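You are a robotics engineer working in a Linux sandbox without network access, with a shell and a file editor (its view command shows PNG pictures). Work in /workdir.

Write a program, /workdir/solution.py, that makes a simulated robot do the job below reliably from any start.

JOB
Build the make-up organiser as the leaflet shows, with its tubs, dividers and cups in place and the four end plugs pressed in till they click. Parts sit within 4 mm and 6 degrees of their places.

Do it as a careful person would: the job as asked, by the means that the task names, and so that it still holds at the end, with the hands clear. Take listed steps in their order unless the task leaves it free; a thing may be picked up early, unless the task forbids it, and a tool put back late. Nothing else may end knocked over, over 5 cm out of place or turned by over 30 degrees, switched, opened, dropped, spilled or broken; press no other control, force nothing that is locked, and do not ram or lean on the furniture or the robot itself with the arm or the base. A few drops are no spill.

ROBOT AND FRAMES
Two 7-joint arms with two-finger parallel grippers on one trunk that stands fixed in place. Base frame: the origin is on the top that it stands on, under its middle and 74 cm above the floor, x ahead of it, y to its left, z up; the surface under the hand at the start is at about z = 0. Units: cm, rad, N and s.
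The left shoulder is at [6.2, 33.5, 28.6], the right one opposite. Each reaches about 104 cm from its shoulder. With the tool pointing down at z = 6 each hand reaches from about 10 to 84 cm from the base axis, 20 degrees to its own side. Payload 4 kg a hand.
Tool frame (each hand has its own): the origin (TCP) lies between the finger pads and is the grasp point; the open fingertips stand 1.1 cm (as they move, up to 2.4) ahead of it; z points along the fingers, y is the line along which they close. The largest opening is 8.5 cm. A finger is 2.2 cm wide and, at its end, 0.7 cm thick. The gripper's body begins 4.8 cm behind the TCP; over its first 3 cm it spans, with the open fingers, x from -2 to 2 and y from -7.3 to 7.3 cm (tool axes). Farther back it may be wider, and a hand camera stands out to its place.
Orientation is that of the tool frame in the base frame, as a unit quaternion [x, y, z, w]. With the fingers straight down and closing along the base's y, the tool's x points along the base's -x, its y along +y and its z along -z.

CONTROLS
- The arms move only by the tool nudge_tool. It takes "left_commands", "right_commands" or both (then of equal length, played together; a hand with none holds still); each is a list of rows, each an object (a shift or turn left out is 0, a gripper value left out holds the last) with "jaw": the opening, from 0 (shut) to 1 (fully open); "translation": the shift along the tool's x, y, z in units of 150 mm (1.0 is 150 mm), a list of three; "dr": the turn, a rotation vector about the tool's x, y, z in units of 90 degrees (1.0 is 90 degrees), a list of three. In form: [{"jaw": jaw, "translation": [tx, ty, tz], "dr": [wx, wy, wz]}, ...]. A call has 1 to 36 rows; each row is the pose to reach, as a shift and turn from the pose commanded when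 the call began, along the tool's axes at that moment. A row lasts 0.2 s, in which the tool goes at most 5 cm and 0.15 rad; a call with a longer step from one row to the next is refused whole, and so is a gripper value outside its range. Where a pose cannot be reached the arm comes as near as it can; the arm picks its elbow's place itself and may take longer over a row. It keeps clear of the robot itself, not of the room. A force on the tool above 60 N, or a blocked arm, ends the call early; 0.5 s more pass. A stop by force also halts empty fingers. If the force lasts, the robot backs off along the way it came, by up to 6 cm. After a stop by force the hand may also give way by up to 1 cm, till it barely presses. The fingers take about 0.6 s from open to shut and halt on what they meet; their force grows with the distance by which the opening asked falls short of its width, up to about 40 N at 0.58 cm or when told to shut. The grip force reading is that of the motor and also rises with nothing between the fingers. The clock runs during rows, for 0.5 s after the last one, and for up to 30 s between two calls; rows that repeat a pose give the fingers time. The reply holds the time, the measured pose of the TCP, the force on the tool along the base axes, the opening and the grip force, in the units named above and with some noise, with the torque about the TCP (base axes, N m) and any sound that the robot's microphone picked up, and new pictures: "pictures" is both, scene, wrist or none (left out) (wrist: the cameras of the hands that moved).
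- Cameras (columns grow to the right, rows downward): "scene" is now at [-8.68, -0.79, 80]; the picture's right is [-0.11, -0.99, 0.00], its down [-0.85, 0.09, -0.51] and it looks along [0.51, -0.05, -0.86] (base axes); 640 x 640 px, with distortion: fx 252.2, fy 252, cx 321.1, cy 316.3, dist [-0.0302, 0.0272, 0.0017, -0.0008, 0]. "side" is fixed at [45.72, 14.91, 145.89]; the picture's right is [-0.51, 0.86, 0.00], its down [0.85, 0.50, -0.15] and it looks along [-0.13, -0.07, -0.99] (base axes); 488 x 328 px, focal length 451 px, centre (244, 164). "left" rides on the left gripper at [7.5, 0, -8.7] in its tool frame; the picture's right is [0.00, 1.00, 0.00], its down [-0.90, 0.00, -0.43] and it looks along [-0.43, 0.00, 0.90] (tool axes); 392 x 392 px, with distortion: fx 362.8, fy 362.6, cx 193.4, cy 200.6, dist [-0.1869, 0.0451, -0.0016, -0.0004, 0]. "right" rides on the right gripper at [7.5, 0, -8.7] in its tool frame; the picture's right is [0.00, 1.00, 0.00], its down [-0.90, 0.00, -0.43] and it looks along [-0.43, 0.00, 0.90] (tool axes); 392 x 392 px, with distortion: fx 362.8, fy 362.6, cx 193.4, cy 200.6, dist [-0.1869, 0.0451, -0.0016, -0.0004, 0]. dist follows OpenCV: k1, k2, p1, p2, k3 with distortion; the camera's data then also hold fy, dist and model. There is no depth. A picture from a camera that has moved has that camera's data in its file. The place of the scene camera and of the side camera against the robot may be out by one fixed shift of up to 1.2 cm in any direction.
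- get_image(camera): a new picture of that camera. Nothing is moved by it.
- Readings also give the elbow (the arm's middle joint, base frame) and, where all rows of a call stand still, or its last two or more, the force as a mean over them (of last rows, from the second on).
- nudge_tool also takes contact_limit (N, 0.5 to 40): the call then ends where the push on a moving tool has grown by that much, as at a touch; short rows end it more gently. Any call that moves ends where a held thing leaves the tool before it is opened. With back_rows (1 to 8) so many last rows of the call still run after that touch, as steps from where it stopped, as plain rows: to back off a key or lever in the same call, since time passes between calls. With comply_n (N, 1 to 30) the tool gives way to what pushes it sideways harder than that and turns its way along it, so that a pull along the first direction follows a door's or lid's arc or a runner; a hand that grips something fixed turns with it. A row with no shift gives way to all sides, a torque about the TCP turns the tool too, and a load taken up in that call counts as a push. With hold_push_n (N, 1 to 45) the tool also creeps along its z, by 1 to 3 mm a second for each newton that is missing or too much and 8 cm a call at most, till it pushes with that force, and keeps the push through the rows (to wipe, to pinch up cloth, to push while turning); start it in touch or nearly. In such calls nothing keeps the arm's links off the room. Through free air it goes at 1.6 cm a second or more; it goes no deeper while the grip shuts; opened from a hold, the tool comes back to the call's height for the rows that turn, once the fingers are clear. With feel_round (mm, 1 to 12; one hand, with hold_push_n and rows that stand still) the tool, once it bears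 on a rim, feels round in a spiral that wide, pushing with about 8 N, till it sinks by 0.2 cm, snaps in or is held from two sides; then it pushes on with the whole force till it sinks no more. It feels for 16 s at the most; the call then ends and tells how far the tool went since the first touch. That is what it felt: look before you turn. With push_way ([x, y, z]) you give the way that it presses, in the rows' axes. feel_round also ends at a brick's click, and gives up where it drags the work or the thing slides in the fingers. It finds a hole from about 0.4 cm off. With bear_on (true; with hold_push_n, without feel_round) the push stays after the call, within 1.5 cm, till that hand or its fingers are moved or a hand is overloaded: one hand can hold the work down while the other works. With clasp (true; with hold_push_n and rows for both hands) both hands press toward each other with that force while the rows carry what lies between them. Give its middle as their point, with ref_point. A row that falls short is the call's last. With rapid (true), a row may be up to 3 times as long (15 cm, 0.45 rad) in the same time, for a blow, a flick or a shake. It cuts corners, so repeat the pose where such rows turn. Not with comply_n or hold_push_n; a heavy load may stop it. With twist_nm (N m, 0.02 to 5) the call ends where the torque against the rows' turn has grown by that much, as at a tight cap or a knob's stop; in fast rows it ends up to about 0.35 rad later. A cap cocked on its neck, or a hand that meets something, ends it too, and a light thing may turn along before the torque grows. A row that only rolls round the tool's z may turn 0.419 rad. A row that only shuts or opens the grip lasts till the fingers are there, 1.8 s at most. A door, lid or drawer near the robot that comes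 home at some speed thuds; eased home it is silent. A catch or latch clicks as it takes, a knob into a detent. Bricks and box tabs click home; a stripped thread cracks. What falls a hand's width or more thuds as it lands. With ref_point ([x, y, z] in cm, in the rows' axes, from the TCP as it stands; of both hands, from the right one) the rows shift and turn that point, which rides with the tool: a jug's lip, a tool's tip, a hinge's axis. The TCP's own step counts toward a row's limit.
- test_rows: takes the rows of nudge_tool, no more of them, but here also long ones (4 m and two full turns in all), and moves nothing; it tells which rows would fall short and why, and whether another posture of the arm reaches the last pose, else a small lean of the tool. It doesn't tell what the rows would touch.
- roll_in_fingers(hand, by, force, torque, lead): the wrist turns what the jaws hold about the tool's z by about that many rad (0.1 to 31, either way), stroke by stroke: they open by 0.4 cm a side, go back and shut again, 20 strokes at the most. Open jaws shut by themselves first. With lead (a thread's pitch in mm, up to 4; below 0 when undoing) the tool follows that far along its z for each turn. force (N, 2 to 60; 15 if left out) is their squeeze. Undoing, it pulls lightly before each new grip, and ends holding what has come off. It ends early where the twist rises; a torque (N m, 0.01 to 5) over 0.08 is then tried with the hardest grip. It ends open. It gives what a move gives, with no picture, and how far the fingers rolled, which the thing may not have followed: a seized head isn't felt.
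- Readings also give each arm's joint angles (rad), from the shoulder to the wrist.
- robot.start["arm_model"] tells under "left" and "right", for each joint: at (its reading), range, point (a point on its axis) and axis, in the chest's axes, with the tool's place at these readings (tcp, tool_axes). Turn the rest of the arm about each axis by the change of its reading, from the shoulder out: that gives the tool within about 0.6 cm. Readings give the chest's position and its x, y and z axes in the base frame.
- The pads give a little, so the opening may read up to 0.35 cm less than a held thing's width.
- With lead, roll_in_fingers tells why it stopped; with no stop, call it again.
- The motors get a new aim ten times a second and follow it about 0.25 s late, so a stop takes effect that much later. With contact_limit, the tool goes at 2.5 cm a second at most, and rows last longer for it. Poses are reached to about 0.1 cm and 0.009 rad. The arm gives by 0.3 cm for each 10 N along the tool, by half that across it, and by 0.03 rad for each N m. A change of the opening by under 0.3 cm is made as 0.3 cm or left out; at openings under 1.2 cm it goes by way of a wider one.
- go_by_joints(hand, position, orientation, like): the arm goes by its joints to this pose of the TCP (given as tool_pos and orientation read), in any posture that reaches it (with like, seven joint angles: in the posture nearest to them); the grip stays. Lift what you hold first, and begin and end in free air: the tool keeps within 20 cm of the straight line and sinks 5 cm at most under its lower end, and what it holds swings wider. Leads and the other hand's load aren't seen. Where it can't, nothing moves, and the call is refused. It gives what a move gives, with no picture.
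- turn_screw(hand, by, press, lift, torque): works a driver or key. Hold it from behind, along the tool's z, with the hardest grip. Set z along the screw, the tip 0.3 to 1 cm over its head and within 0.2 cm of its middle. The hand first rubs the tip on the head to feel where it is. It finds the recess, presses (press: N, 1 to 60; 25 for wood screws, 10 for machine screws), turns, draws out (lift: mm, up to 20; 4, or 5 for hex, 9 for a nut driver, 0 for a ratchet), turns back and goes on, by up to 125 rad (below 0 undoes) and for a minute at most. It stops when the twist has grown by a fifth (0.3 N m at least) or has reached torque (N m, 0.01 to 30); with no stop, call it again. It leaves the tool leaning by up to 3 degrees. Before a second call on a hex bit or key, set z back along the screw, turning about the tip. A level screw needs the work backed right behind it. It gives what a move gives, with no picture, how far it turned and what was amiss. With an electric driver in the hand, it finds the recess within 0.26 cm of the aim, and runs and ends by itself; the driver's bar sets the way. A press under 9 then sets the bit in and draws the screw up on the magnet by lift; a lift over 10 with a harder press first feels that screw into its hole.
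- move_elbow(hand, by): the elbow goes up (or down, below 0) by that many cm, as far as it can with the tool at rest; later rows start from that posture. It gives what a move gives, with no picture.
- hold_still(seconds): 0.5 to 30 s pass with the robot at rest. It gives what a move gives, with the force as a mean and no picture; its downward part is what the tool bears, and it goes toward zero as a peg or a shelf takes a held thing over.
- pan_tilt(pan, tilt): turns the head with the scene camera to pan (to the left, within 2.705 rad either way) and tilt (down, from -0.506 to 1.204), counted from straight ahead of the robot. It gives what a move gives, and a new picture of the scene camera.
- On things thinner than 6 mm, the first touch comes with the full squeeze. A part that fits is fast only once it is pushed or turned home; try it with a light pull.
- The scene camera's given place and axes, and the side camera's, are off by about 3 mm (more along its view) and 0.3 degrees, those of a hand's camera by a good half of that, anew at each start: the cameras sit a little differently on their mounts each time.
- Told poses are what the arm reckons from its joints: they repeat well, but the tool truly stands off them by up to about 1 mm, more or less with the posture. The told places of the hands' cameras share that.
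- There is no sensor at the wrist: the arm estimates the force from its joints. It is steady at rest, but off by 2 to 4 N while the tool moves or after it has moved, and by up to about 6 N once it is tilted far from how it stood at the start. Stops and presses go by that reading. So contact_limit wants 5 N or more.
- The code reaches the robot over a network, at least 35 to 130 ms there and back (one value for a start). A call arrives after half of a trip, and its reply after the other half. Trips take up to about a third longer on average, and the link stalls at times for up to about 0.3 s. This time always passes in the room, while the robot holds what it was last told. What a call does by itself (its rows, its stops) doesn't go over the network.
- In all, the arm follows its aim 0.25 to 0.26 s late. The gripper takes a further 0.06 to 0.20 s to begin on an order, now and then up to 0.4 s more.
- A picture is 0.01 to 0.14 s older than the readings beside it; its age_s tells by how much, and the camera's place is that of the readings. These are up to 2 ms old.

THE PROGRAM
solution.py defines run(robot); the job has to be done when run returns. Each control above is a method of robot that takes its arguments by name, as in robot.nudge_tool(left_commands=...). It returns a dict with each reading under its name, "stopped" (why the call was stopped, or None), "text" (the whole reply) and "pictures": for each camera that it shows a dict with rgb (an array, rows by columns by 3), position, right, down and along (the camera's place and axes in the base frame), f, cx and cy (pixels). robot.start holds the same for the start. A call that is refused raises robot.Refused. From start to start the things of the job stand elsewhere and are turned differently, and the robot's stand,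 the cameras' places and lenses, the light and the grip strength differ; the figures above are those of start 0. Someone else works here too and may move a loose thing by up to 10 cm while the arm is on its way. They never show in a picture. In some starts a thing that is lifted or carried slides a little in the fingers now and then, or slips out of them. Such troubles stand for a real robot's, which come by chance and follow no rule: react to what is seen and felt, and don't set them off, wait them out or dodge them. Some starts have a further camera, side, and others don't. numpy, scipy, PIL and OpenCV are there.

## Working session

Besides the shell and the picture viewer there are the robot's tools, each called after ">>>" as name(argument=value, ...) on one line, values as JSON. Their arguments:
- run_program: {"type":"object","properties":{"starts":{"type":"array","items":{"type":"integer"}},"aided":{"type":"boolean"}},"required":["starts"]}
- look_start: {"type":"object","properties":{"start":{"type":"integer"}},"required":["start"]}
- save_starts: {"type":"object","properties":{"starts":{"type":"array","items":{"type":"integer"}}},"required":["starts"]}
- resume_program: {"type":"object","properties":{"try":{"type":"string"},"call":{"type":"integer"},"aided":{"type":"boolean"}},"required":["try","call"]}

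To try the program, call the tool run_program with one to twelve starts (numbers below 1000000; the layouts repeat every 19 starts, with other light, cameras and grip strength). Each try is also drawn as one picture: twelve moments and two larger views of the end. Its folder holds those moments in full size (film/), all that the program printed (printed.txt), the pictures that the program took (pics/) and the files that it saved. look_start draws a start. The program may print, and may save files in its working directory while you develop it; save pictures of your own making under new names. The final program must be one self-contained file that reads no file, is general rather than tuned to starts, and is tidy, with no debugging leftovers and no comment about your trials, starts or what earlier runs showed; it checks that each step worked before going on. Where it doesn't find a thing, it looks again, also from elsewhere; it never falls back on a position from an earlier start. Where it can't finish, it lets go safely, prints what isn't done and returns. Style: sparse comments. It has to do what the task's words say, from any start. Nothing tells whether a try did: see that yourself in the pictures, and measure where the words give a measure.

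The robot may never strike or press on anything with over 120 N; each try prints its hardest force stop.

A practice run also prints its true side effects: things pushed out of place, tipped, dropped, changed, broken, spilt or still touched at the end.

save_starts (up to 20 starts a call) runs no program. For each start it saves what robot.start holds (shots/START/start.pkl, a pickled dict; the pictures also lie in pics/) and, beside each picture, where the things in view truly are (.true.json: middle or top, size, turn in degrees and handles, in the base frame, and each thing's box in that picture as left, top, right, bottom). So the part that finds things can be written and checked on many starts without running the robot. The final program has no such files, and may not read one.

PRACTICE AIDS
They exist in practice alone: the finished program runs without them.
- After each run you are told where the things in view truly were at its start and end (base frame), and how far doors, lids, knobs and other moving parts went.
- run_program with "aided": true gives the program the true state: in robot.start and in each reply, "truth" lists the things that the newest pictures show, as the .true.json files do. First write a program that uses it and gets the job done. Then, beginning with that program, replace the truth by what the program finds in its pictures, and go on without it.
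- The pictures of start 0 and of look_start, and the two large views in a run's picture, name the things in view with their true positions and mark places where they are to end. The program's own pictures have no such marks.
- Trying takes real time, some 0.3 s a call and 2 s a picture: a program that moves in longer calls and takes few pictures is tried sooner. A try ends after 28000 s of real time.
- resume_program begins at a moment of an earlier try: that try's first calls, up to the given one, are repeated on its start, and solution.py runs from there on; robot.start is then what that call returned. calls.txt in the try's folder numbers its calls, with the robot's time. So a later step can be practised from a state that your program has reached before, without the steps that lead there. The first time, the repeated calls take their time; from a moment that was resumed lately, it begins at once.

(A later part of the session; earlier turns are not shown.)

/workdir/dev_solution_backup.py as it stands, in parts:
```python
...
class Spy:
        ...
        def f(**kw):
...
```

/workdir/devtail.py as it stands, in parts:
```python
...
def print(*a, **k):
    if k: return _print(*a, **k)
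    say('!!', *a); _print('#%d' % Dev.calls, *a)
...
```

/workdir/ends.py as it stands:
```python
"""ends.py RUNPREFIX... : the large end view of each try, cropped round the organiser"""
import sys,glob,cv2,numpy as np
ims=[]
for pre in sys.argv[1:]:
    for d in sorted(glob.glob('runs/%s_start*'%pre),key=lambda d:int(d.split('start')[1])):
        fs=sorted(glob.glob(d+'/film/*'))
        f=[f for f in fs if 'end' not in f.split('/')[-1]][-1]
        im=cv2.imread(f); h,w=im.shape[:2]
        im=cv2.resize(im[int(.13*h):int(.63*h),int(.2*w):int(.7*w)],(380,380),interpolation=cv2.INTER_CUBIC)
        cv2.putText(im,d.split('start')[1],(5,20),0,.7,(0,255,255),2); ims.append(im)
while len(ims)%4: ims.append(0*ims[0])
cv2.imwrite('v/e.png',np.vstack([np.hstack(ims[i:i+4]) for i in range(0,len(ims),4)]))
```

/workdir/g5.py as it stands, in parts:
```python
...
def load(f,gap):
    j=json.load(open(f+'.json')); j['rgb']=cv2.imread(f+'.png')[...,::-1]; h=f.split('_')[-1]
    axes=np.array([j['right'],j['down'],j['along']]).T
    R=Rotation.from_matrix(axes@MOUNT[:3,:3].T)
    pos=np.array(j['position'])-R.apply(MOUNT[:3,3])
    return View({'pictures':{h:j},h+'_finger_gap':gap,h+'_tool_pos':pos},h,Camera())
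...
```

>>> run_program(starts=[88,89,90,91,92,93,94,95,96,97,98,99])

```text
start 88: the program ran to its end; ended at 1267 s after 510 calls; force stops 0; side effects: none; picture: runs/045_start88/film.png
truly, at the start (base frame, cm): rack base middle [30.2, 4.8, 1.3], turned -177.0 degrees; grooved shelf middle [44.6, 47.1, 2.0], turned 167.0 degrees; ringed shelf middle [42.5, -34.5, 2.0], turned 59.0 degrees; rack post middle [21.7, 35.0, 4.8], turned -89.0 degrees; rack post middle [21.6, 39.8, 4.8], turned -89.0 degrees; rack post middle [27.3, 35.1, 4.8], turned -89.0 degrees; rack post middle [27.2, 39.9, 4.8], turned -89.0 degrees; little tub middle [24.3, 46.5, 2.5], turned -89.0 degrees; brush cup middle [39.2, 25.8, 3.5], turned 90.0 degrees; shelf divider middle [24.6, 29.3, 2.6], turned -89.0 degrees; rack post middle [20.4, -25.0, 4.8], turned -93.0 degrees; rack post middle [20.1, -29.8, 4.8], turned -93.0 degrees; rack post middle [26.0, -25.3, 4.8], turned -93.0 degrees; rack post middle [25.7, -30.1, 4.8], turned -93.0 degrees; little tub middle [22.5, -36.5, 2.5], turned -93.0 degrees; brush cup middle [39.1, -15.1, 3.5], turned 16.0 degrees
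truly, at the end (base frame, cm): rack base middle [30.3, 4.6, 1.3], turned -178.0 degrees; grooved shelf middle [30.3, 4.6, 9.6], turned 2.0 degrees; ringed shelf middle [30.3, 4.6, 18.5], turned 2.0 degrees; rack post middle [20.3, 9.5, 13.9], turned -88.0 degrees; rack post middle [40.3, -0.4, 13.9], turned 65.0 degrees; rack post middle [20.7, -1.0, 5.1], turned -83.0 degrees; rack post middle [40.0, 10.2, 13.9], turned 85.0 degrees; little tub middle [34.4, 4.6, 2.8], turned -178.0 degrees; brush cup middle [34.5, 4.7, 21.6], turned -148.0 degrees; shelf divider middle [33.7, 4.7, 11.8], turned -178.0 degrees; rack post middle [40.3, -0.4, 5.1], turned 141.0 degrees; rack post middle [20.7, -1.1, 13.9], turned -164.0 degrees; rack post middle [39.9, 10.2, 5.1], turned 177.0 degrees; rack post middle [20.3, 9.6, 5.1], turned -127.0 degrees; little tub middle [26.2, 4.4, 2.8], turned 2.0 degrees; brush cup middle [26.2, 4.5, 21.6], turned 44.0 degrees
Trouble: no post can be taken up.
The organiser is built.

start 89: the program ran to its end; ended at 1576 s after 603 calls; force stops 0; side effects: none; picture: runs/045_start89/film.png
truly, at the start (base frame, cm): rack base middle [44.3, 7.8, 1.3], turned -83.0 degrees; grooved shelf middle [52.1, 40.4, 2.0], turned -93.0 degrees; ringed shelf middle [45.9, -38.5, 2.0], turned -2.0 degrees; rack post middle [28.2, 37.3, 4.8], turned -90.0 degrees; rack post middle [28.2, 42.1, 4.8], turned -90.0 degrees; rack post middle [33.8, 37.3, 4.8], turned -90.0 degrees; rack post middle [33.8, 42.1, 4.8], turned -90.0 degrees; little tub middle [31.0, 48.7, 2.5], turned -90.0 degrees; brush cup middle [48.5, 25.3, 3.5], turned -90.0 degrees; shelf divider middle [31.0, 31.5, 2.6], turned -90.0 degrees; rack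 post middle [25.9, -24.3, 4.8], turned -98.0 degrees; rack post middle [25.3, -29.0, 4.8], turned -98.0 degrees; rack post middle [31.5, -25.0, 4.8], turned -98.0 degrees; rack post middle [30.8, -29.8, 4.8], turned -98.0 degrees; little tub middle [27.1, -35.9, 2.5], turned -98.0 degrees; brush cup middle [44.6, -15.2, 3.5], turned 73.0 degrees
truly, at the end (base frame, cm): rack base middle [44.3, 7.8, 1.3], turned -83.0 degrees; grooved shelf middle [44.4, 7.8, 9.6], turned -83.0 degrees; ringed shelf middle [44.4, 7.9, 18.5], turned -83.0 degrees; rack post middle [50.9, -1.2, 13.9], turned -37.0 degrees; rack post middle [40.4, -2.6, 13.9], turned -97.0 degrees; rack post middle [40.3, -2.6, 5.1], turned 47.0 degrees; rack post middle [50.8, -1.2, 5.1], turned 137.0 degrees; little tub middle [43.9, 11.9, 2.8], turned -83.0 degrees; brush cup middle [43.9, 12.0, 21.6], turned -111.0 degrees; shelf divider middle [44.8, 4.5, 11.8], turned -83.0 degrees; rack post middle [48.4, 18.2, 5.1], turned 141.0 degrees; rack post middle [48.4, 18.2, 13.9], turned 44.0 degrees; rack post middle [37.9, 16.9, 5.1], turned 136.0 degrees; rack post middle [37.9, 16.9, 13.9], turned 97.0 degrees; little tub middle [45.0, 3.6, 2.8], turned -83.0 degrees; brush cup middle [45.0, 3.7, 21.6], turned 0.0 degrees
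Trouble: the part slipped out of the fingers.
Trouble: the part slipped out of the fingers.
Trouble: the cup isn't where it was.
The organiser is built.

start 90: the program ran to its end; ended at 1265 s after 498 calls; force stops 0; side effects: none; picture: runs/045_start90/film.png
truly, at the start (base frame, cm): rack base middle [43.5, 5.5, 1.3], turned -90.0 degrees; grooved shelf middle [50.8, 41.5, 2.0], turned -179.0 degrees; ringed shelf middle [53.4, -29.4, 2.0], turned -9.0 degrees; rack post middle [28.2, 37.3, 4.8], turned -90.0 degrees; rack post middle [28.2, 42.1, 4.8], turned -90.0 degrees; rack post middle [33.8, 37.3, 4.8], turned -90.0 degrees; rack post middle [33.8, 42.1, 4.8], turned -90.0 degrees; little tub middle [31.0, 48.7, 2.5], turned -90.0 degrees; brush cup middle [43.6, 26.4, 3.5], turned -17.0 degrees; shelf divider middle [31.0, 31.5, 2.6], turned -90.0 degrees; rack post middle [26.8, -24.4, 4.8], turned -95.0 degrees; rack post middle [26.4, -29.1, 4.8], turned -95.0 degrees; rack post middle [32.4, -24.8, 4.8], turned -95.0 degrees; rack post middle [32.0, -29.6, 4.8], turned -95.0 degrees; little tub middle [28.6, -35.9, 2.5], turned -95.0 degrees; brush cup middle [47.7, -16.6, 3.5], turned 169.0 degrees
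truly, at the end (base frame, cm): rack base middle [43.6, 5.6, 1.3], turned -90.0 degrees; grooved shelf middle [43.6, 5.6, 9.6], turned -89.0 degrees; ringed shelf middle [43.6, 5.6, 18.5], turned -89.0 degrees; rack post middle [49.0, -4.1, 5.1], turned -51.0 degrees; rack post middle [48.8, 15.5, 13.9], turned -88.0 degrees; rack post middle [48.8, 15.4, 5.1], turned -86.0 degrees; rack post middle [38.4, -4.2, 5.1], turned -98.0 degrees; little tub middle [43.7, 1.5, 2.8], turned -90.0 degrees; brush cup middle [43.6, 9.8, 21.6], turned 14.0 degrees; shelf divider middle [43.6, 8.9, 11.8], turned -89.0 degrees; rack post middle [38.4, -4.3, 13.9], turned -23.0 degrees; rack post middle [49.0, -4.1, 13.9], turned 3.0 degrees; rack post middle [38.2, 15.3, 5.1], turned 146.0 degrees; rack post middle [38.2, 15.3, 13.9], turned -139.0 degrees; little tub middle [43.4, 9.8, 2.8], turned 90.0 degrees; brush cup middle [43.7, 1.4, 21.6], turned 118.0 degrees
Trouble: the part slipped out of the fingers.
The organiser is built.

start 91: the program ran to its end; ended at 1197 s after 480 calls; force stops 0; side effects: none; picture: runs/045_start91/film.png
truly, at the start (base frame, cm): rack base middle [32.7, 6.5, 1.3], turned -90.0 degrees; grooved shelf middle [40.7, 46.5, 2.2], turned -90.0 degrees; ringed shelf middle [43.3, -30.1, 2.0], turned -73.0 degrees; rack post middle [23.2, 42.3, 4.8], turned -90.0 degrees; rack post middle [23.2, 47.1, 4.8], turned -90.0 degrees; rack post middle [28.8, 42.3, 4.8], turned -90.0 degrees; rack post middle [28.8, 47.1, 4.8], turned -90.0 degrees; little tub middle [26.0, 53.7, 2.5], turned -90.0 degrees; brush cup middle [44.4, 23.6, 3.0], turned -67.0 degrees; shelf divider middle [26.0, 36.5, 2.6], turned -90.0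 degrees; rack post middle [21.8, -22.6, 4.8], turned -93.0 degrees; rack post middle [21.6, -27.4, 4.8], turned -93.0 degrees; rack post middle [27.4, -22.8, 4.8], turned -93.0 degrees; rack post middle [27.2, -27.6, 4.8], turned -93.0 degrees; little tub middle [24.0, -34.1, 2.5], turned -93.0 degrees; brush cup middle [42.6, -11.5, 3.5], turned -93.0 degrees
truly, at the end (base frame, cm): rack base middle [32.8, 6.5, 1.3], turned -90.0 degrees; grooved shelf middle [32.8, 6.4, 9.6], turned -90.0 degrees; ringed shelf middle [32.8, 6.4, 18.5], turned -90.0 degrees; rack post middle [27.5, -3.4, 13.9], turned -122.0 degrees; rack post middle [38.1, 16.2, 13.9], turned 148.0 degrees; rack post middle [27.5, -3.3, 5.1], turned 128.0 degrees; rack post middle [38.1, -3.4, 5.1], turned 107.0 degrees; little tub middle [32.9, 10.6, 2.8], turned -90.0 degrees; brush cup middle [32.8, 2.2, 21.6], turned -62.0 degrees; shelf divider middle [32.9, 9.8, 11.8], turned -90.0 degrees; rack post middle [38.1, 16.2, 5.1], turned 162.0 degrees; rack post middle [38.1, -3.4, 13.9], turned 155.0 degrees; rack post middle [27.5, 16.2, 5.1], turned -163.0 degrees; rack post middle [27.5, 16.2, 13.9], turned -164.0 degrees; little tub middle [32.9, 2.4, 2.8], turned -90.0 degrees; brush cup middle [32.8, 10.6, 21.6], turned -141.0 degrees
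Trouble: no post can be taken up.
The organiser is built.

start 92: the program ran to its end; ended at 1133 s after 459 calls; force stops 0; side effects: none; picture: runs/045_start92/film.png
truly, at the start (base frame, cm): rack base middle [38.0, -4.3, 1.3], turned 45.0 degrees; grooved shelf middle [47.2, 32.5, 2.0], turned -160.0 degrees; ringed shelf middle [52.9, -43.2, 2.0], turned 173.0 degrees; rack post middle [24.8, 27.1, 4.8], turned -91.0 degrees; rack post middle [24.9, 31.9, 4.8], turned -91.0 degrees; rack post middle [30.4, 27.0, 4.8], turned -91.0 degrees; rack post middle [30.5, 31.8, 4.8], turned -91.0 degrees; little tub middle [27.8, 38.4, 2.5], turned -91.0 degrees; brush cup middle [46.5, 14.5, 3.5], turned -136.0 degrees; shelf divider middle [27.6, 21.2, 2.6], turned -91.0 degrees; rack post middle [28.2, -36.3, 4.8], turned -90.0 degrees; rack post middle [28.2, -41.1, 4.8], turned -90.0 degrees; rack post middle [33.8, -36.3, 4.8], turned -90.0 degrees; rack post middle [33.8, -41.1, 4.8], turned -90.0 degrees; little tub middle [31.0, -47.7, 2.5], turned -90.0 degrees; brush cup middle [44.2, -26.2, 3.5], turned 130.0 degrees
truly, at the end (base frame, cm): rack base middle [38.0, -4.2, 1.3], turned 45.0 degrees; grooved shelf middle [38.1, -4.2, 9.6], turned -135.0 degrees; ringed shelf middle [38.1, -4.2, 18.5], turned -134.0 degrees; rack post middle [27.4, -7.4, 13.9], turned -37.0 degrees; rack post middle [35.0, -14.9, 13.9], turned -50.0 degrees; rack post middle [41.2, 6.5, 5.1], turned 180.0 degrees; rack post middle [41.2, 6.6, 13.9], turned 113.0 degrees; little tub middle [35.2, -7.1, 2.8], turned -135.0 degrees; brush cup middle [41.1, -1.2, 21.6], turned 8.0 degrees; shelf divider middle [35.7, -6.6, 11.8], turned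 -135.0 degrees; rack post middle [34.9, -14.9, 5.1], turned 178.0 degrees; rack post middle [48.7, -0.9, 13.9], turned 34.0 degrees; rack post middle [48.7, -0.9, 5.1], turned 40.0 degrees; rack post middle [27.4, -7.4, 5.1], turned 9.0 degrees; little tub middle [40.9, -1.1, 2.8], turned 45.0 degrees; brush cup middle [35.2, -7.2, 21.6], turned 123.0 degrees
The organiser is built.

start 93: the program ran to its end; ended at 1250 s after 521 calls; force stops 0; side effects: none; picture: runs/045_start93/film.png
truly, at the start (base frame, cm): rack base middle [35.3, 8.2, 1.3], turned 12.0 degrees; grooved shelf middle [42.8, 54.6, 2.0], turned 179.0 degrees; ringed shelf middle [48.2, -23.9, 2.0], turned 17.0 degrees; rack post middle [22.2, 40.0, 4.8], turned -87.0 degrees; rack post middle [21.9, 44.8, 4.8], turned -87.0 degrees; rack post middle [27.8, 40.3, 4.8], turned -87.0 degrees; rack post middle [27.5, 45.1, 4.8], turned -87.0 degrees; little tub middle [24.4, 51.5, 2.5], turned -87.0 degrees; brush cup middle [43.1, 29.1, 3.5], turned -87.0 degrees; shelf divider middle [25.3, 34.3, 2.6], turned -87.0 degrees; rack post middle [21.4, -21.5, 4.8], turned -89.0 degrees; rack post middle [21.5, -26.3, 4.8], turned -89.0 degrees; rack post middle [27.0, -21.4, 4.8], turned -89.0 degrees; rack post middle [27.1, -26.2, 4.8], turned -89.0 degrees; little tub middle [24.5, -32.9, 2.5], turned -89.0 degrees; brush cup middle [41.4, -9.1, 3.5], turned -89.0 degrees
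truly, at the end (base frame, cm): rack base middle [35.3, 8.1, 1.3], turned 12.0 degrees; grooved shelf middle [35.3, 8.1, 9.6], turned 12.0 degrees; ringed shelf middle [35.4, 8.1, 18.5], turned 12.0 degrees; rack post middle [24.7, 11.2, 13.9], turned -101.0 degrees; rack post middle [46.1, 4.9, 13.9], turned -71.0 degrees; rack post middle [26.8, 0.9, 5.1], turned 130.0 degrees; rack post middle [43.9, 15.3, 13.9], turned 98.0 degrees; little tub middle [39.3, 8.8, 2.8], turned -168.0 degrees; brush cup middle [31.3, 7.2, 21.6], turned -155.0 degrees; shelf divider middle [38.7, 8.7, 11.8], turned -168.0 degrees; rack post middle [46.0, 4.9, 5.1], turned -36.0 degrees; rack post middle [26.9, 0.9, 13.9], turned -101.0 degrees; rack post middle [43.8, 15.3, 5.1], turned 131.0 degrees; rack post middle [24.6, 11.2, 5.1], turned -157.0 degrees; little tub middle [31.3, 7.1, 2.8], turned -168.0 degrees; brush cup middle [39.4, 8.9, 21.6], turned 68.0 degrees
The organiser is built.

start 94: the program ran to its end; ended at 1211 s after 484 calls; force stops 0; side effects: none; picture: runs/045_start94/film.png
truly, at the start (base frame, cm): rack base middle [31.9, 6.4, 1.3], turned 153.0 degrees; grooved shelf middle [40.7, 41.5, 2.2], turned -90.0 degrees; ringed shelf middle [47.3, -33.3, 2.0], turned 61.0 degrees; rack post middle [23.2, 37.3, 4.8], turned -90.0 degrees; rack post middle [23.2, 42.1, 4.8], turned -90.0 degrees; rack post middle [28.8, 37.3, 4.8], turned -90.0 degrees; rack post middle [28.8, 42.1, 4.8], turned -90.0 degrees; little tub middle [26.0, 48.7, 2.5], turned -90.0 degrees; brush cup middle [43.5, 25.3, 3.5], turned -90.0 degrees; shelf divider middle [26.0, 31.5, 2.6], turned -90.0 degrees; rack post middle [20.5, -26.8, 4.8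], turned -91.0 degrees; rack post middle [20.4, -31.6, 4.8], turned -91.0 degrees; rack post middle [26.1, -26.9, 4.8], turned -91.0 degrees; rack post middle [26.0, -31.7, 4.8], turned -91.0 degrees; little tub middle [25.3, -38.7, 2.5], turned -89.0 degrees; brush cup middle [41.1, -15.2, 3.5], turned -91.0 degrees
truly, at the end (base frame, cm): rack base middle [31.9, 6.3, 1.3], turned 153.0 degrees; grooved shelf middle [32.0, 6.3, 9.6], turned 153.0 degrees; ringed shelf middle [32.0, 6.3, 18.5], turned 153.0 degrees; rack post middle [25.7, 15.5, 13.9], turned 158.0 degrees; rack post middle [20.8, 6.0, 13.9], turned -169.0 degrees; rack post middle [25.6, 15.5, 5.1], turned -147.0 degrees; rack post middle [38.3, -2.9, 5.1], turned -165.0 degrees; little tub middle [35.7, 4.3, 2.8], turned 153.0 degrees; brush cup middle [35.8, 4.4, 21.6], turned -113.0 degrees; shelf divider middle [34.9, 4.7, 11.8], turned 153.0 degrees; rack post middle [38.3, -2.9, 13.9], turned 161.0 degrees; rack post middle [43.1, 6.6, 13.9], turned 171.0 degrees; rack post middle [20.8, 6.0, 5.1], turned -158.0 degrees; rack post middle [43.1, 6.6, 5.1], turned 9.0 degrees; little tub middle [28.3, 8.1, 2.8], turned -27.0 degrees; brush cup middle [28.3, 8.3, 21.6], turned -104.0 degrees
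Trouble: the part slipped out of the fingers.
The organiser is built.

start 95: the program ran to its end; ended at 1173 s after 484 calls; force stops 0; side effects: none; picture: runs/045_start95/film.png
truly, at the start (base frame, cm): rack base middle [31.6, -8.3, 1.3], turned 10.0 degrees; grooved shelf middle [51.6, 29.5, 2.0], turned -8.0 degrees; ringed shelf middle [45.4, -40.7, 2.2], turned -94.0 degrees; rack post middle [27.5, 22.1, 4.8], turned -90.0 degrees; rack post middle [27.5, 26.9, 4.8], turned -90.0 degrees; rack post middle [33.1, 22.2, 4.8], turned -90.0 degrees; rack post middle [33.1, 27.0, 4.8], turned -90.0 degrees; little tub middle [30.2, 33.6, 2.5], turned -90.0 degrees; brush cup middle [47.9, 10.3, 3.5], turned -90.0 degrees; shelf divider middle [30.3, 16.4, 2.6], turned -90.0 degrees; rack post middle [27.3, -35.2, 4.8], turned -93.0 degrees; rack post middle [27.0, -40.0, 4.8], turned -93.0 degrees; rack post middle [32.9, -35.5, 4.8], turned -93.0 degrees; rack post middle [32.6, -40.3, 4.8], turned -93.0 degrees; little tub middle [29.4, -46.8, 2.5], turned -94.0 degrees; brush cup middle [48.3, -24.5, 3.5], turned -94.0 degrees
truly, at the end (base frame, cm): rack base middle [31.8, -8.4, 1.3], turned 10.0 degrees; grooved shelf middle [31.8, -8.4, 9.6], turned -170.0 degrees; ringed shelf middle [31.9, -8.4, 18.5], turned 10.0 degrees; rack post middle [21.2, -4.8, 5.1], turned -75.0 degrees; rack post middle [42.4, -12.0, 13.9], turned -30.0 degrees; rack post middle [42.3, -12.0, 5.1], turned 143.0 degrees; rack post middle [23.0, -15.3, 5.1], turned -77.0 degrees; little tub middle [35.9, -7.8, 2.8], turned -170.0 degrees; brush cup middle [36.0, -7.8, 21.6], turned 142.0 degrees; shelf divider middle [35.2, -7.9,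 11.8], turned -170.0 degrees; rack post middle [23.1, -15.3, 13.9], turned -89.0 degrees; rack post middle [21.3, -4.8, 13.9], turned -65.0 degrees; rack post middle [40.6, -1.5, 5.1], turned -21.0 degrees; rack post middle [40.6, -1.5, 13.9], turned -14.0 degrees; little tub middle [27.8, -9.1, 2.8], turned -170.0 degrees; brush cup middle [27.7, -9.1, 21.6], turned -144.0 degrees
The organiser is built.

start 96: the program ran to its end; ended at 1196 s after 487 calls; force stops 0; side effects: none; picture: runs/045_start96/film.png
truly, at the start (base frame, cm): rack base middle [40.4, 9.2, 1.3], turned -84.0 degrees; grooved shelf middle [40.7, 46.5, 2.2], turned -90.0 degrees; ringed shelf middle [40.7, -25.5, 2.2], turned -90.0 degrees; rack post middle [23.2, 42.3, 4.8], turned -90.0 degrees; rack post middle [23.2, 47.1, 4.8], turned -90.0 degrees; rack post middle [28.8, 42.3, 4.8], turned -90.0 degrees; rack post middle [28.8, 47.1, 4.8], turned -90.0 degrees; little tub middle [26.0, 53.7, 2.5], turned -90.0 degrees; brush cup middle [45.2, 29.4, 3.5], turned 176.0 degrees; shelf divider middle [26.0, 36.5, 2.6], turned -90.0 degrees; rack post middle [23.2, -21.3, 4.8], turned -90.0 degrees; rack post middle [23.2, -26.1, 4.8], turned -90.0 degrees; rack post middle [28.8, -21.3, 4.8], turned -90.0 degrees; rack post middle [28.8, -26.1, 4.8], turned -90.0 degrees; little tub middle [26.0, -32.7, 2.5], turned -90.0 degrees; brush cup middle [43.5, -9.3, 3.5], turned -90.0 degrees
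truly, at the end (base frame, cm): rack base middle [40.3, 9.2, 1.3], turned -85.0 degrees; grooved shelf middle [40.3, 9.1, 9.6], turned -84.0 degrees; ringed shelf middle [40.4, 9.1, 18.5], turned 96.0 degrees; rack post middle [36.0, -1.1, 13.9], turned 130.0 degrees; rack post middle [44.7, 19.4, 13.9], turned 152.0 degrees; rack post middle [34.1, 18.4, 5.1], turned 170.0 degrees; rack post middle [34.1, 18.4, 13.9], turned 169.0 degrees; little tub middle [40.7, 4.9, 2.8], turned 96.0 degrees; brush cup middle [40.8, 4.9, 21.6], turned 138.0 degrees; shelf divider middle [40.8, 5.8, 11.8], turned -85.0 degrees; rack post middle [36.0, -1.1, 5.1], turned 158.0 degrees; rack post middle [46.6, -0.1, 13.9], turned 156.0 degrees; rack post middle [44.7, 19.4, 5.1], turned 139.0 degrees; rack post middle [46.5, -0.1, 5.1], turned 42.0 degrees; little tub middle [39.8, 13.4, 2.8], turned 96.0 degrees; brush cup middle [40.0, 13.3, 21.6], turned -109.0 degrees
The organiser is built.

start 97: the program ran to its end; ended at 1110 s after 440 calls; force stops 0; side effects: none; picture: runs/045_start97/film.png
truly, at the start (base frame, cm): rack base middle [29.7, 9.1, 1.3], turned 32.0 degrees; grooved shelf middle [42.3, 55.1, 2.0], turned 171.0 degrees; ringed shelf middle [44.0, -29.3, 2.0], turned 41.0 degrees; rack post middle [20.0, 42.6, 4.8], turned -90.0 degrees; rack post middle [20.0, 47.4, 4.8], turned -90.0 degrees; rack post middle [25.6, 42.6, 4.8], turned -90.0 degrees; rack post middle [25.6, 47.4, 4.8], turned -90.0 degrees; little tub middle [22.8, 54.0, 2.5], turned -90.0 degrees; brush cup middle [41.7, 30.2, 3.5], turned 120.0 degrees; shelf divider middle [22.7, 36.8, 2.6], turned -90.0 degrees; rack post middle [18.9, -21.0, 4.8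], turned -91.0 degrees; rack post middle [18.8, -25.8, 4.8], turned -91.0 degrees; rack post middle [24.5, -21.1, 4.8], turned -91.0 degrees; rack post middle [24.4, -25.9, 4.8], turned -91.0 degrees; little tub middle [21.5, -32.5, 2.5], turned -91.0 degrees; brush cup middle [40.7, -12.0, 3.5], turned 77.0 degrees
truly, at the end (base frame, cm): rack base middle [29.7, 9.1, 1.3], turned 32.0 degrees; grooved shelf middle [29.7, 9.1, 9.6], turned 32.0 degrees; ringed shelf middle [29.8, 9.1, 18.5], turned 32.0 degrees; rack post middle [18.6, 8.3, 13.9], turned 171.0 degrees; rack post middle [40.9, 9.8, 13.9], turned -62.0 degrees; rack post middle [24.2, -0.6, 5.1], turned -130.0 degrees; rack post middle [35.2, 18.8, 13.9], turned -134.0 degrees; little tub middle [33.3, 11.2, 2.8], turned -148.0 degrees; brush cup middle [33.4, 11.3, 21.6], turned -52.0 degrees; shelf divider middle [26.9, 7.2, 11.8], turned -148.0 degrees; rack post middle [18.6, 8.4, 5.1], turned -165.0 degrees; rack post middle [24.3, -0.6, 13.9], turned -164.0 degrees; rack post middle [35.2, 18.8, 5.1], turned 158.0 degrees; rack post middle [40.8, 9.8, 5.1], turned -174.0 degrees; little tub middle [26.2, 6.9, 2.8], turned -148.0 degrees; brush cup middle [26.2, 6.9, 21.6], turned -81.0 degrees
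The organiser is built.

start 98: the program ran to its end; ended at 2435 s after 1037 calls; force stops 0; side effects: none; picture: runs/045_start98/film.png
truly, at the start (base frame, cm): rack base middle [34.4, 4.9, 1.3], turned 4.0 degrees; grooved shelf middle [40.7, 36.5, 2.2], turned -90.0 degrees; ringed shelf middle [45.9, -33.8, 2.0], turned -3.0 degrees; rack post middle [23.2, 32.3, 4.8], turned -90.0 degrees; rack post middle [23.2, 37.1, 4.8], turned -90.0 degrees; rack post middle [28.8, 32.3, 4.8], turned -90.0 degrees; rack post middle [28.8, 37.1, 4.8], turned -90.0 degrees; little tub middle [26.0, 43.7, 2.5], turned -90.0 degrees; brush cup middle [44.3, 19.5, 3.5], turned 77.0 degrees; shelf divider middle [26.0, 26.5, 2.6], turned -90.0 degrees; rack post middle [21.6, -29.0, 4.8], turned -90.0 degrees; rack post middle [21.7, -33.8, 4.8], turned -90.0 degrees; rack post middle [27.2, -28.9, 4.8], turned -90.0 degrees; rack post middle [27.3, -33.7, 4.8], turned -90.0 degrees; little tub middle [24.5, -40.4, 2.5], turned -90.0 degrees; brush cup middle [41.9, -16.9, 3.5], turned -90.0 degrees
truly, at the end (base frame, cm): rack base middle [34.4, 4.8, 1.3], turned 4.0 degrees; grooved shelf middle [34.4, 4.8, 9.6], turned -176.0 degrees; ringed shelf middle [34.4, 4.8, 18.5], turned 4.0 degrees; rack post middle [44.6, 0.2, 13.9], turned 3.0 degrees; rack post middle [43.8, 10.8, 13.9], turned 59.0 degrees; rack post middle [44.5, 0.2, 5.1], turned 169.0 degrees; rack post middle [24.3, 9.5, 5.1], turned 176.0 degrees; little tub middle [38.5, 5.0, 2.8], turned -176.0 degrees; brush cup middle [44.3, 19.5, 3.5], turned 77.0 degrees; shelf divider middle [37.8, 5.0, 11.8], turned -176.0 degrees; rack post middle [24.3, 9.4, 13.9],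 turned 156.0 degrees; rack post middle [25.0, -1.1, 13.9], turned -121.0 degrees; rack post middle [43.8, 10.8, 5.1], turned -12.0 degrees; rack post middle [25.0, -1.1, 5.1], turned -63.0 degrees; little tub middle [30.2, 4.5, 2.8], turned -176.0 degrees; brush cup middle [41.9, -16.9, 3.5], turned -90.0 degrees
Trouble: the part slipped out of the fingers.
Trouble: the part slipped out of the fingers.
Trouble: the part slipped out of the fingers.
Trouble: the part slipped out of the fingers.
Trouble: no plug can be brought to its place.
Not done: 2 x cup, 1 x plug

start 99: the program ran to its end; ended at 1146 s after 447 calls; force stops 0; side effects: none; picture: runs/045_start99/film.png
truly, at the start (base frame, cm): rack base middle [34.2, -2.4, 1.3], turned 177.0 degrees; grooved shelf middle [39.1, 34.4, 2.2], turned -90.0 degrees; ringed shelf middle [44.2, -37.3, 2.0], turned 14.0 degrees; rack post middle [21.5, 30.3, 4.8], turned -90.0 degrees; rack post middle [21.6, 35.1, 4.8], turned -90.0 degrees; rack post middle [27.1, 30.3, 4.8], turned -90.0 degrees; rack post middle [27.2, 35.1, 4.8], turned -90.0 degrees; little tub middle [24.4, 41.7, 2.5], turned -90.0 degrees; brush cup middle [41.8, 18.2, 3.5], turned -90.0 degrees; shelf divider middle [24.3, 24.5, 2.6], turned -90.0 degrees; rack post middle [21.6, -31.9, 4.8], turned -88.0 degrees; rack post middle [21.7, -36.7, 4.8], turned -88.0 degrees; rack post middle [27.2, -31.7, 4.8], turned -88.0 degrees; rack post middle [27.3, -36.5, 4.8], turned -88.0 degrees; little tub middle [24.7, -43.2, 2.5], turned -88.0 degrees; brush cup middle [40.7, -18.3, 3.5], turned -167.0 degrees
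truly, at the end (base frame, cm): rack base middle [34.3, -2.5, 1.3], turned 177.0 degrees; grooved shelf middle [34.3, -2.5, 9.6], turned 177.0 degrees; ringed shelf middle [34.4, -2.5, 18.5], turned 177.0 degrees; rack post middle [43.8, -8.3, 13.9], turned 50.0 degrees; rack post middle [44.4, 2.2, 13.9], turned 85.0 degrees; rack post middle [43.8, -8.3, 5.1], turned 32.0 degrees; rack post middle [44.4, 2.3, 5.1], turned 116.0 degrees; little tub middle [30.2, -2.4, 2.8], turned 177.0 degrees; brush cup middle [38.6, -2.8, 21.6], turned 21.0 degrees; shelf divider middle [30.8, -2.4, 11.8], turned 177.0 degrees; rack post middle [24.8, 3.3, 13.9], turned -143.0 degrees; rack post middle [24.3, -7.3, 13.9], turned -81.0 degrees; rack post middle [24.2, -7.2, 5.1], turned -123.0 degrees; rack post middle [24.8, 3.3, 5.1], turned -119.0 degrees; little tub middle [38.5, -2.6, 2.8], turned -3.0 degrees; brush cup middle [30.2, -2.3, 21.6], turned -157.0 degrees
The organiser is built.
```

```bash
cd /workdir && python ends.py 045 && python - <<'E'
import glob,json,numpy as np
fs=sorted(glob.glob('runs/045_start98/pics/*.json'),key=lambda f:int(f.split('/')[-1].split('_')[0]))
print(len(fs))
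print(' | '.join('%s %s'%(f.split('/')[-1][:-9],np.round(json.load(open(f))['position']).astype(int).tolist()) for f in fs[-150:]))
E
```

```text
235
325_r [30, 19, 29] | 328_ [41, 27, 19] | 330_ [39, 27, 13] | 335_ [39, -8, 22] | 340_ [39, -10, 29] | 343_ [31, 47, 20] | 344_ [30, 46, 17] | 355_ [33, 7, 25] | 360_ [32, 7, 29] | 363_ [36, 33, 20] | 364_ [34, 33, 17] | 371_ [44, 11, 26] | 376_ [44, 13, 29] | 380_r [30, -16, 18] | 381_r [28, -19, 15] | 387_r [31, 0, 23] | 388_r [31, -1, 23] | 393_r [33, -3, 27] | 394_r [37, -36, 17] | 395_r [33, -35, 15] | 400_r [34, -9, 24] | 406_r [36, -11, 27] | 407_r [45, 6, 37] | 408_r [57, -34, 29] | 409_r [53, -40, 16] | 413_r [52, -36, 30] | 416_ [30, 44, 46] | 417_ [48, 45, 46] | 418_ [46, 26, 46] | 419_ [42, 8, 46] | 420_ [28, 8, 46] | 423_ [30, 26, 46] | 428_r [30, -44, 46] | 429_r [48, -45, 46] | 430_r [46, -26, 46] | 431_r [42, -8, 46] | 432_r [28, -8, 46] | 433_r [30, -26, 46] | 435_r [52, 6, 33] | 437_r [56, -40, 23] | 438_r [56, -39, 14] | 443_r [45, -1, 30] | 448_r [52, 6, 42] | 450_r [38, -23, 18] | 451_r [37, -22, 11] | 457_r [42, -2, 31] | 462_ [30, 44, 46] | 463_ [48, 45, 46] | 464_ [46, 26, 46] | 465_ [42, 8, 46] | 466_ [28, 8, 46] | 468_ [30, 26, 46] | 473_r [30, -44, 46] | 474_r [48, -45, 46] | 475_r [46, -26, 46] | 476_r [42, -8, 46] | 477_r [28, -8, 46] | 478_r [30, -26, 46] | 483_ [51, 15, 41] | 486_ [15, 5, 41] | 495_ [34, -14, 41] | 498_ [35, 24, 41] | 499_ [39, 9, 35] | 503_ [33, -1, 33] | 509_ [45, 2, 33] | 512_r [44, -16, 20] | 513_r [45, -16, 13] | 520_r [35, 13, 31] | 533_r [37, 12, 34] | 548_ [32, 3, 48] | 574_ [27, 24, 28] | 576_ [27, 29, 17] | 589_ [40, -2, 35] | 595_ [44, 0, 36] | 607_ [40, 29, 16] | 608_ [38, 26, 9] | 612_ [34, 16, 28] | 617_ [34, 16, 31] | 623_ [40, 4, 35] | 624_ [44, 1, 34] | 632_ [54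, 39, 14] | 644_ [52, 27, 21] | 655_ [54, 41, 19] | 658_ [45, 36, 19] | 661_ [54, 38, 19] | 662_ [54, 39, 12] | 670_ [46, 32, 11] | 680_ [31, 41, 19] | 694_ [27, 27, 19] | 702_ [45, 37, 19] | 706_ [43, 26, 20] | 707_ [44, 25, 13] | 718_ [54, 41, 11] | 724_ [45, 36, 18] | 731_ [58, 31, 23] | 736_ [42, 24, 24] | 742_ [52, 36, 28] | 743_ [51, 38, 14] | 748_ [30, -11, 13] | 760_r [19, -13, 19] | 764_r [37, -13, 19] | 770_r [28, -29, 19] | 775_ [30, -22, 22] | 776_ [31, -24, 15] | 783_ [49, 26, 14] | 801_ [48, 40, 19] | 807_ [58, 31, 23] | 812_ [42, 24, 24] | 820_ [50, 35, 28] | 821_ [49, 36, 14] | 829_ [25, -26, 13] | 839_r [37, -13, 19] | 843_r [33, -28, 19] | 853_r [19, -13, 19] | 864_ [31, -16, 22] | 865_ [33, -14, 15] | 877_ [48, 26, 14] | 894_ [54, 41, 19] | 909_ [50, 29, 23] | 924_ [45, 36, 18] | 932_ [50, 35, 28] | 933_ [49, 37, 14] | 942_ [25, -25, 15] | 948_ [30, 44, 46] | 949_ [48, 45, 46] | 950_ [46, 26, 46] | 951_ [42, 8, 46] | 952_ [28, 8, 46] | 954_ [30, 26, 46] | 959_r [30, -44, 46] | 960_r [48, -45, 46] | 961_r [46, -26, 46] | 962_r [42, -8, 46] | 963_r [28, -8, 46] | 965_r [30, -26, 46] | 968_r [29, -27, 19] | 972_r [39, -17, 19] | 977_r [20, -12, 19] | 983_ [31, -13, 27] | 985_ [31, -13, 17] | 992_ [11, -7, 15] | 1011_r [25, -8, 19] | 1017_r [11, -9, 23] | 1031_r [21, -19, 21] | 1033_ [24, -11, 19] | 1034_ [24, -11, 13] | 1039_ [46, 32, 11] | 1059_ [31, 41, 19] | 1088_ [27, 27, 19] | 1103_ [45, 37, 19]
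```

View /workdir/v/e.png

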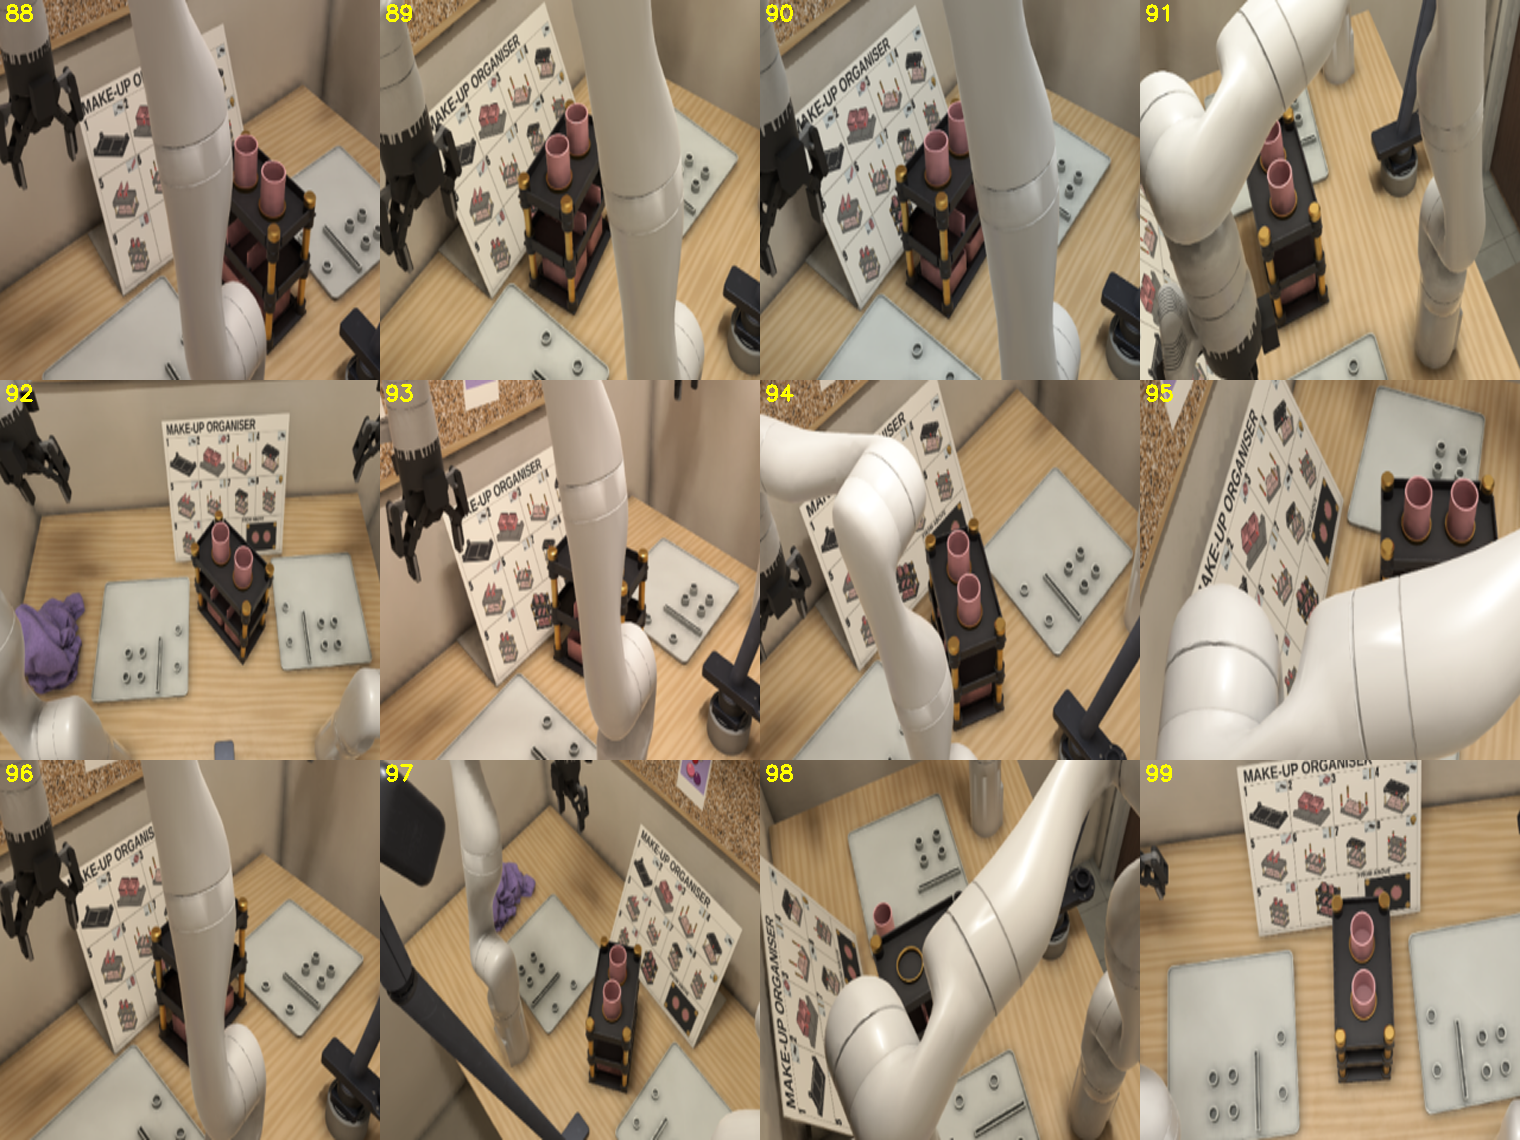

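View /workdir/runs/045_start98/film.png

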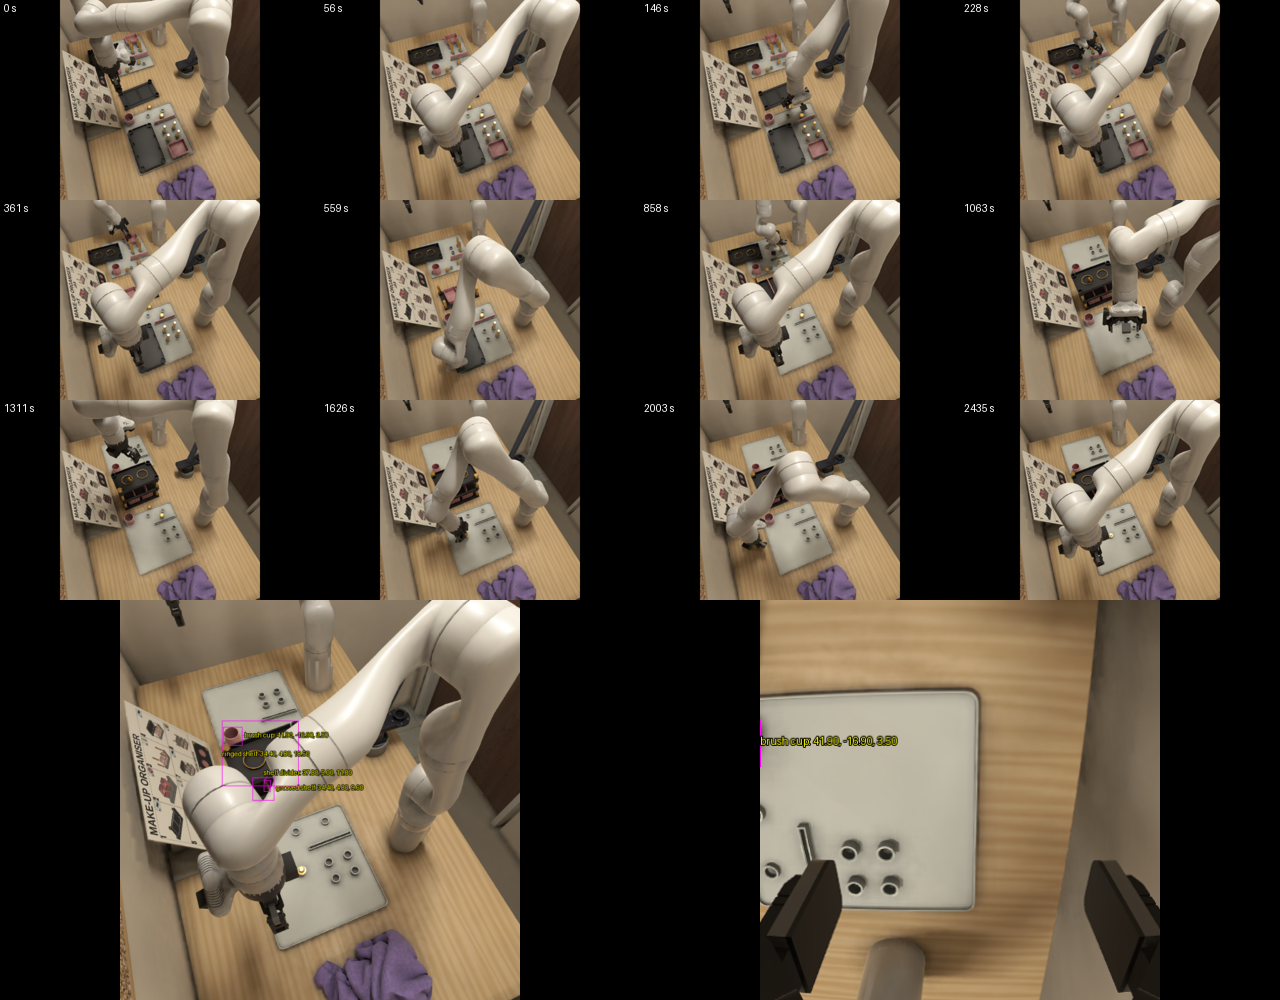

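```bash
cd /workdir && ls && wc -l src/*.py && cmp solution.py final_v9.py && ls -d runs/045* 2>/dev/null; ls -d */045* 2>/dev/null
```

```text
a_.py
chaos.py
dev.py
dev_solution_backup.py
devtail.py
ds.py
ed.py
el.py
el2.py
ends.py
ev.sh
ex1.py
ex2.py
ex3.py
ex4.py
ex5.py
ex6.py
ex7.py
exlib.py
final_v8.py
final_v9.py
g1.pkl
g1.py
g2.py
g3.py
g4.py
g5.py
g6.py
lg.sh
lib.py
mc.py
mk.py
mont.py
near.py
ortho.py
p1.py
pics
pr.py
pr2.py
q1.py
q2.py
q3.py
q4.py
q5.py
r1.py
r2.py
r3.py
r4.py
r5.py
rs.py
runs
shots
sl.py
solution.py
src
src_v1
src_v2
src_v3
src_v4
src_v5
src_v6
src_v7
src_v8
src_v9
st.py
start0
t1.py
t10.py
t2.py
t3.py
t5.py
t6.py
t7.py
t8.py
t9.py
v
vf.py
  284 src/a_geom.py
  481 src/b_vision.py
  233 src/c_motion.py
  232 src/d_scene.py
  768 src/e_task.py
 1998 total
runs/045_start88
runs/045_start89
runs/045_start90
runs/045_start91
runs/045_start92
runs/045_start93
runs/045_start94
runs/045_start95
runs/045_start96
runs/045_start97
runs/045_start98
runs/045_start99
runs/045_start88
runs/045_start89
runs/045_start90
runs/045_start91
runs/045_start92
runs/045_start93
runs/045_start94
runs/045_start95
runs/045_start96
runs/045_start97
runs/045_start98
runs/045_start99
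```

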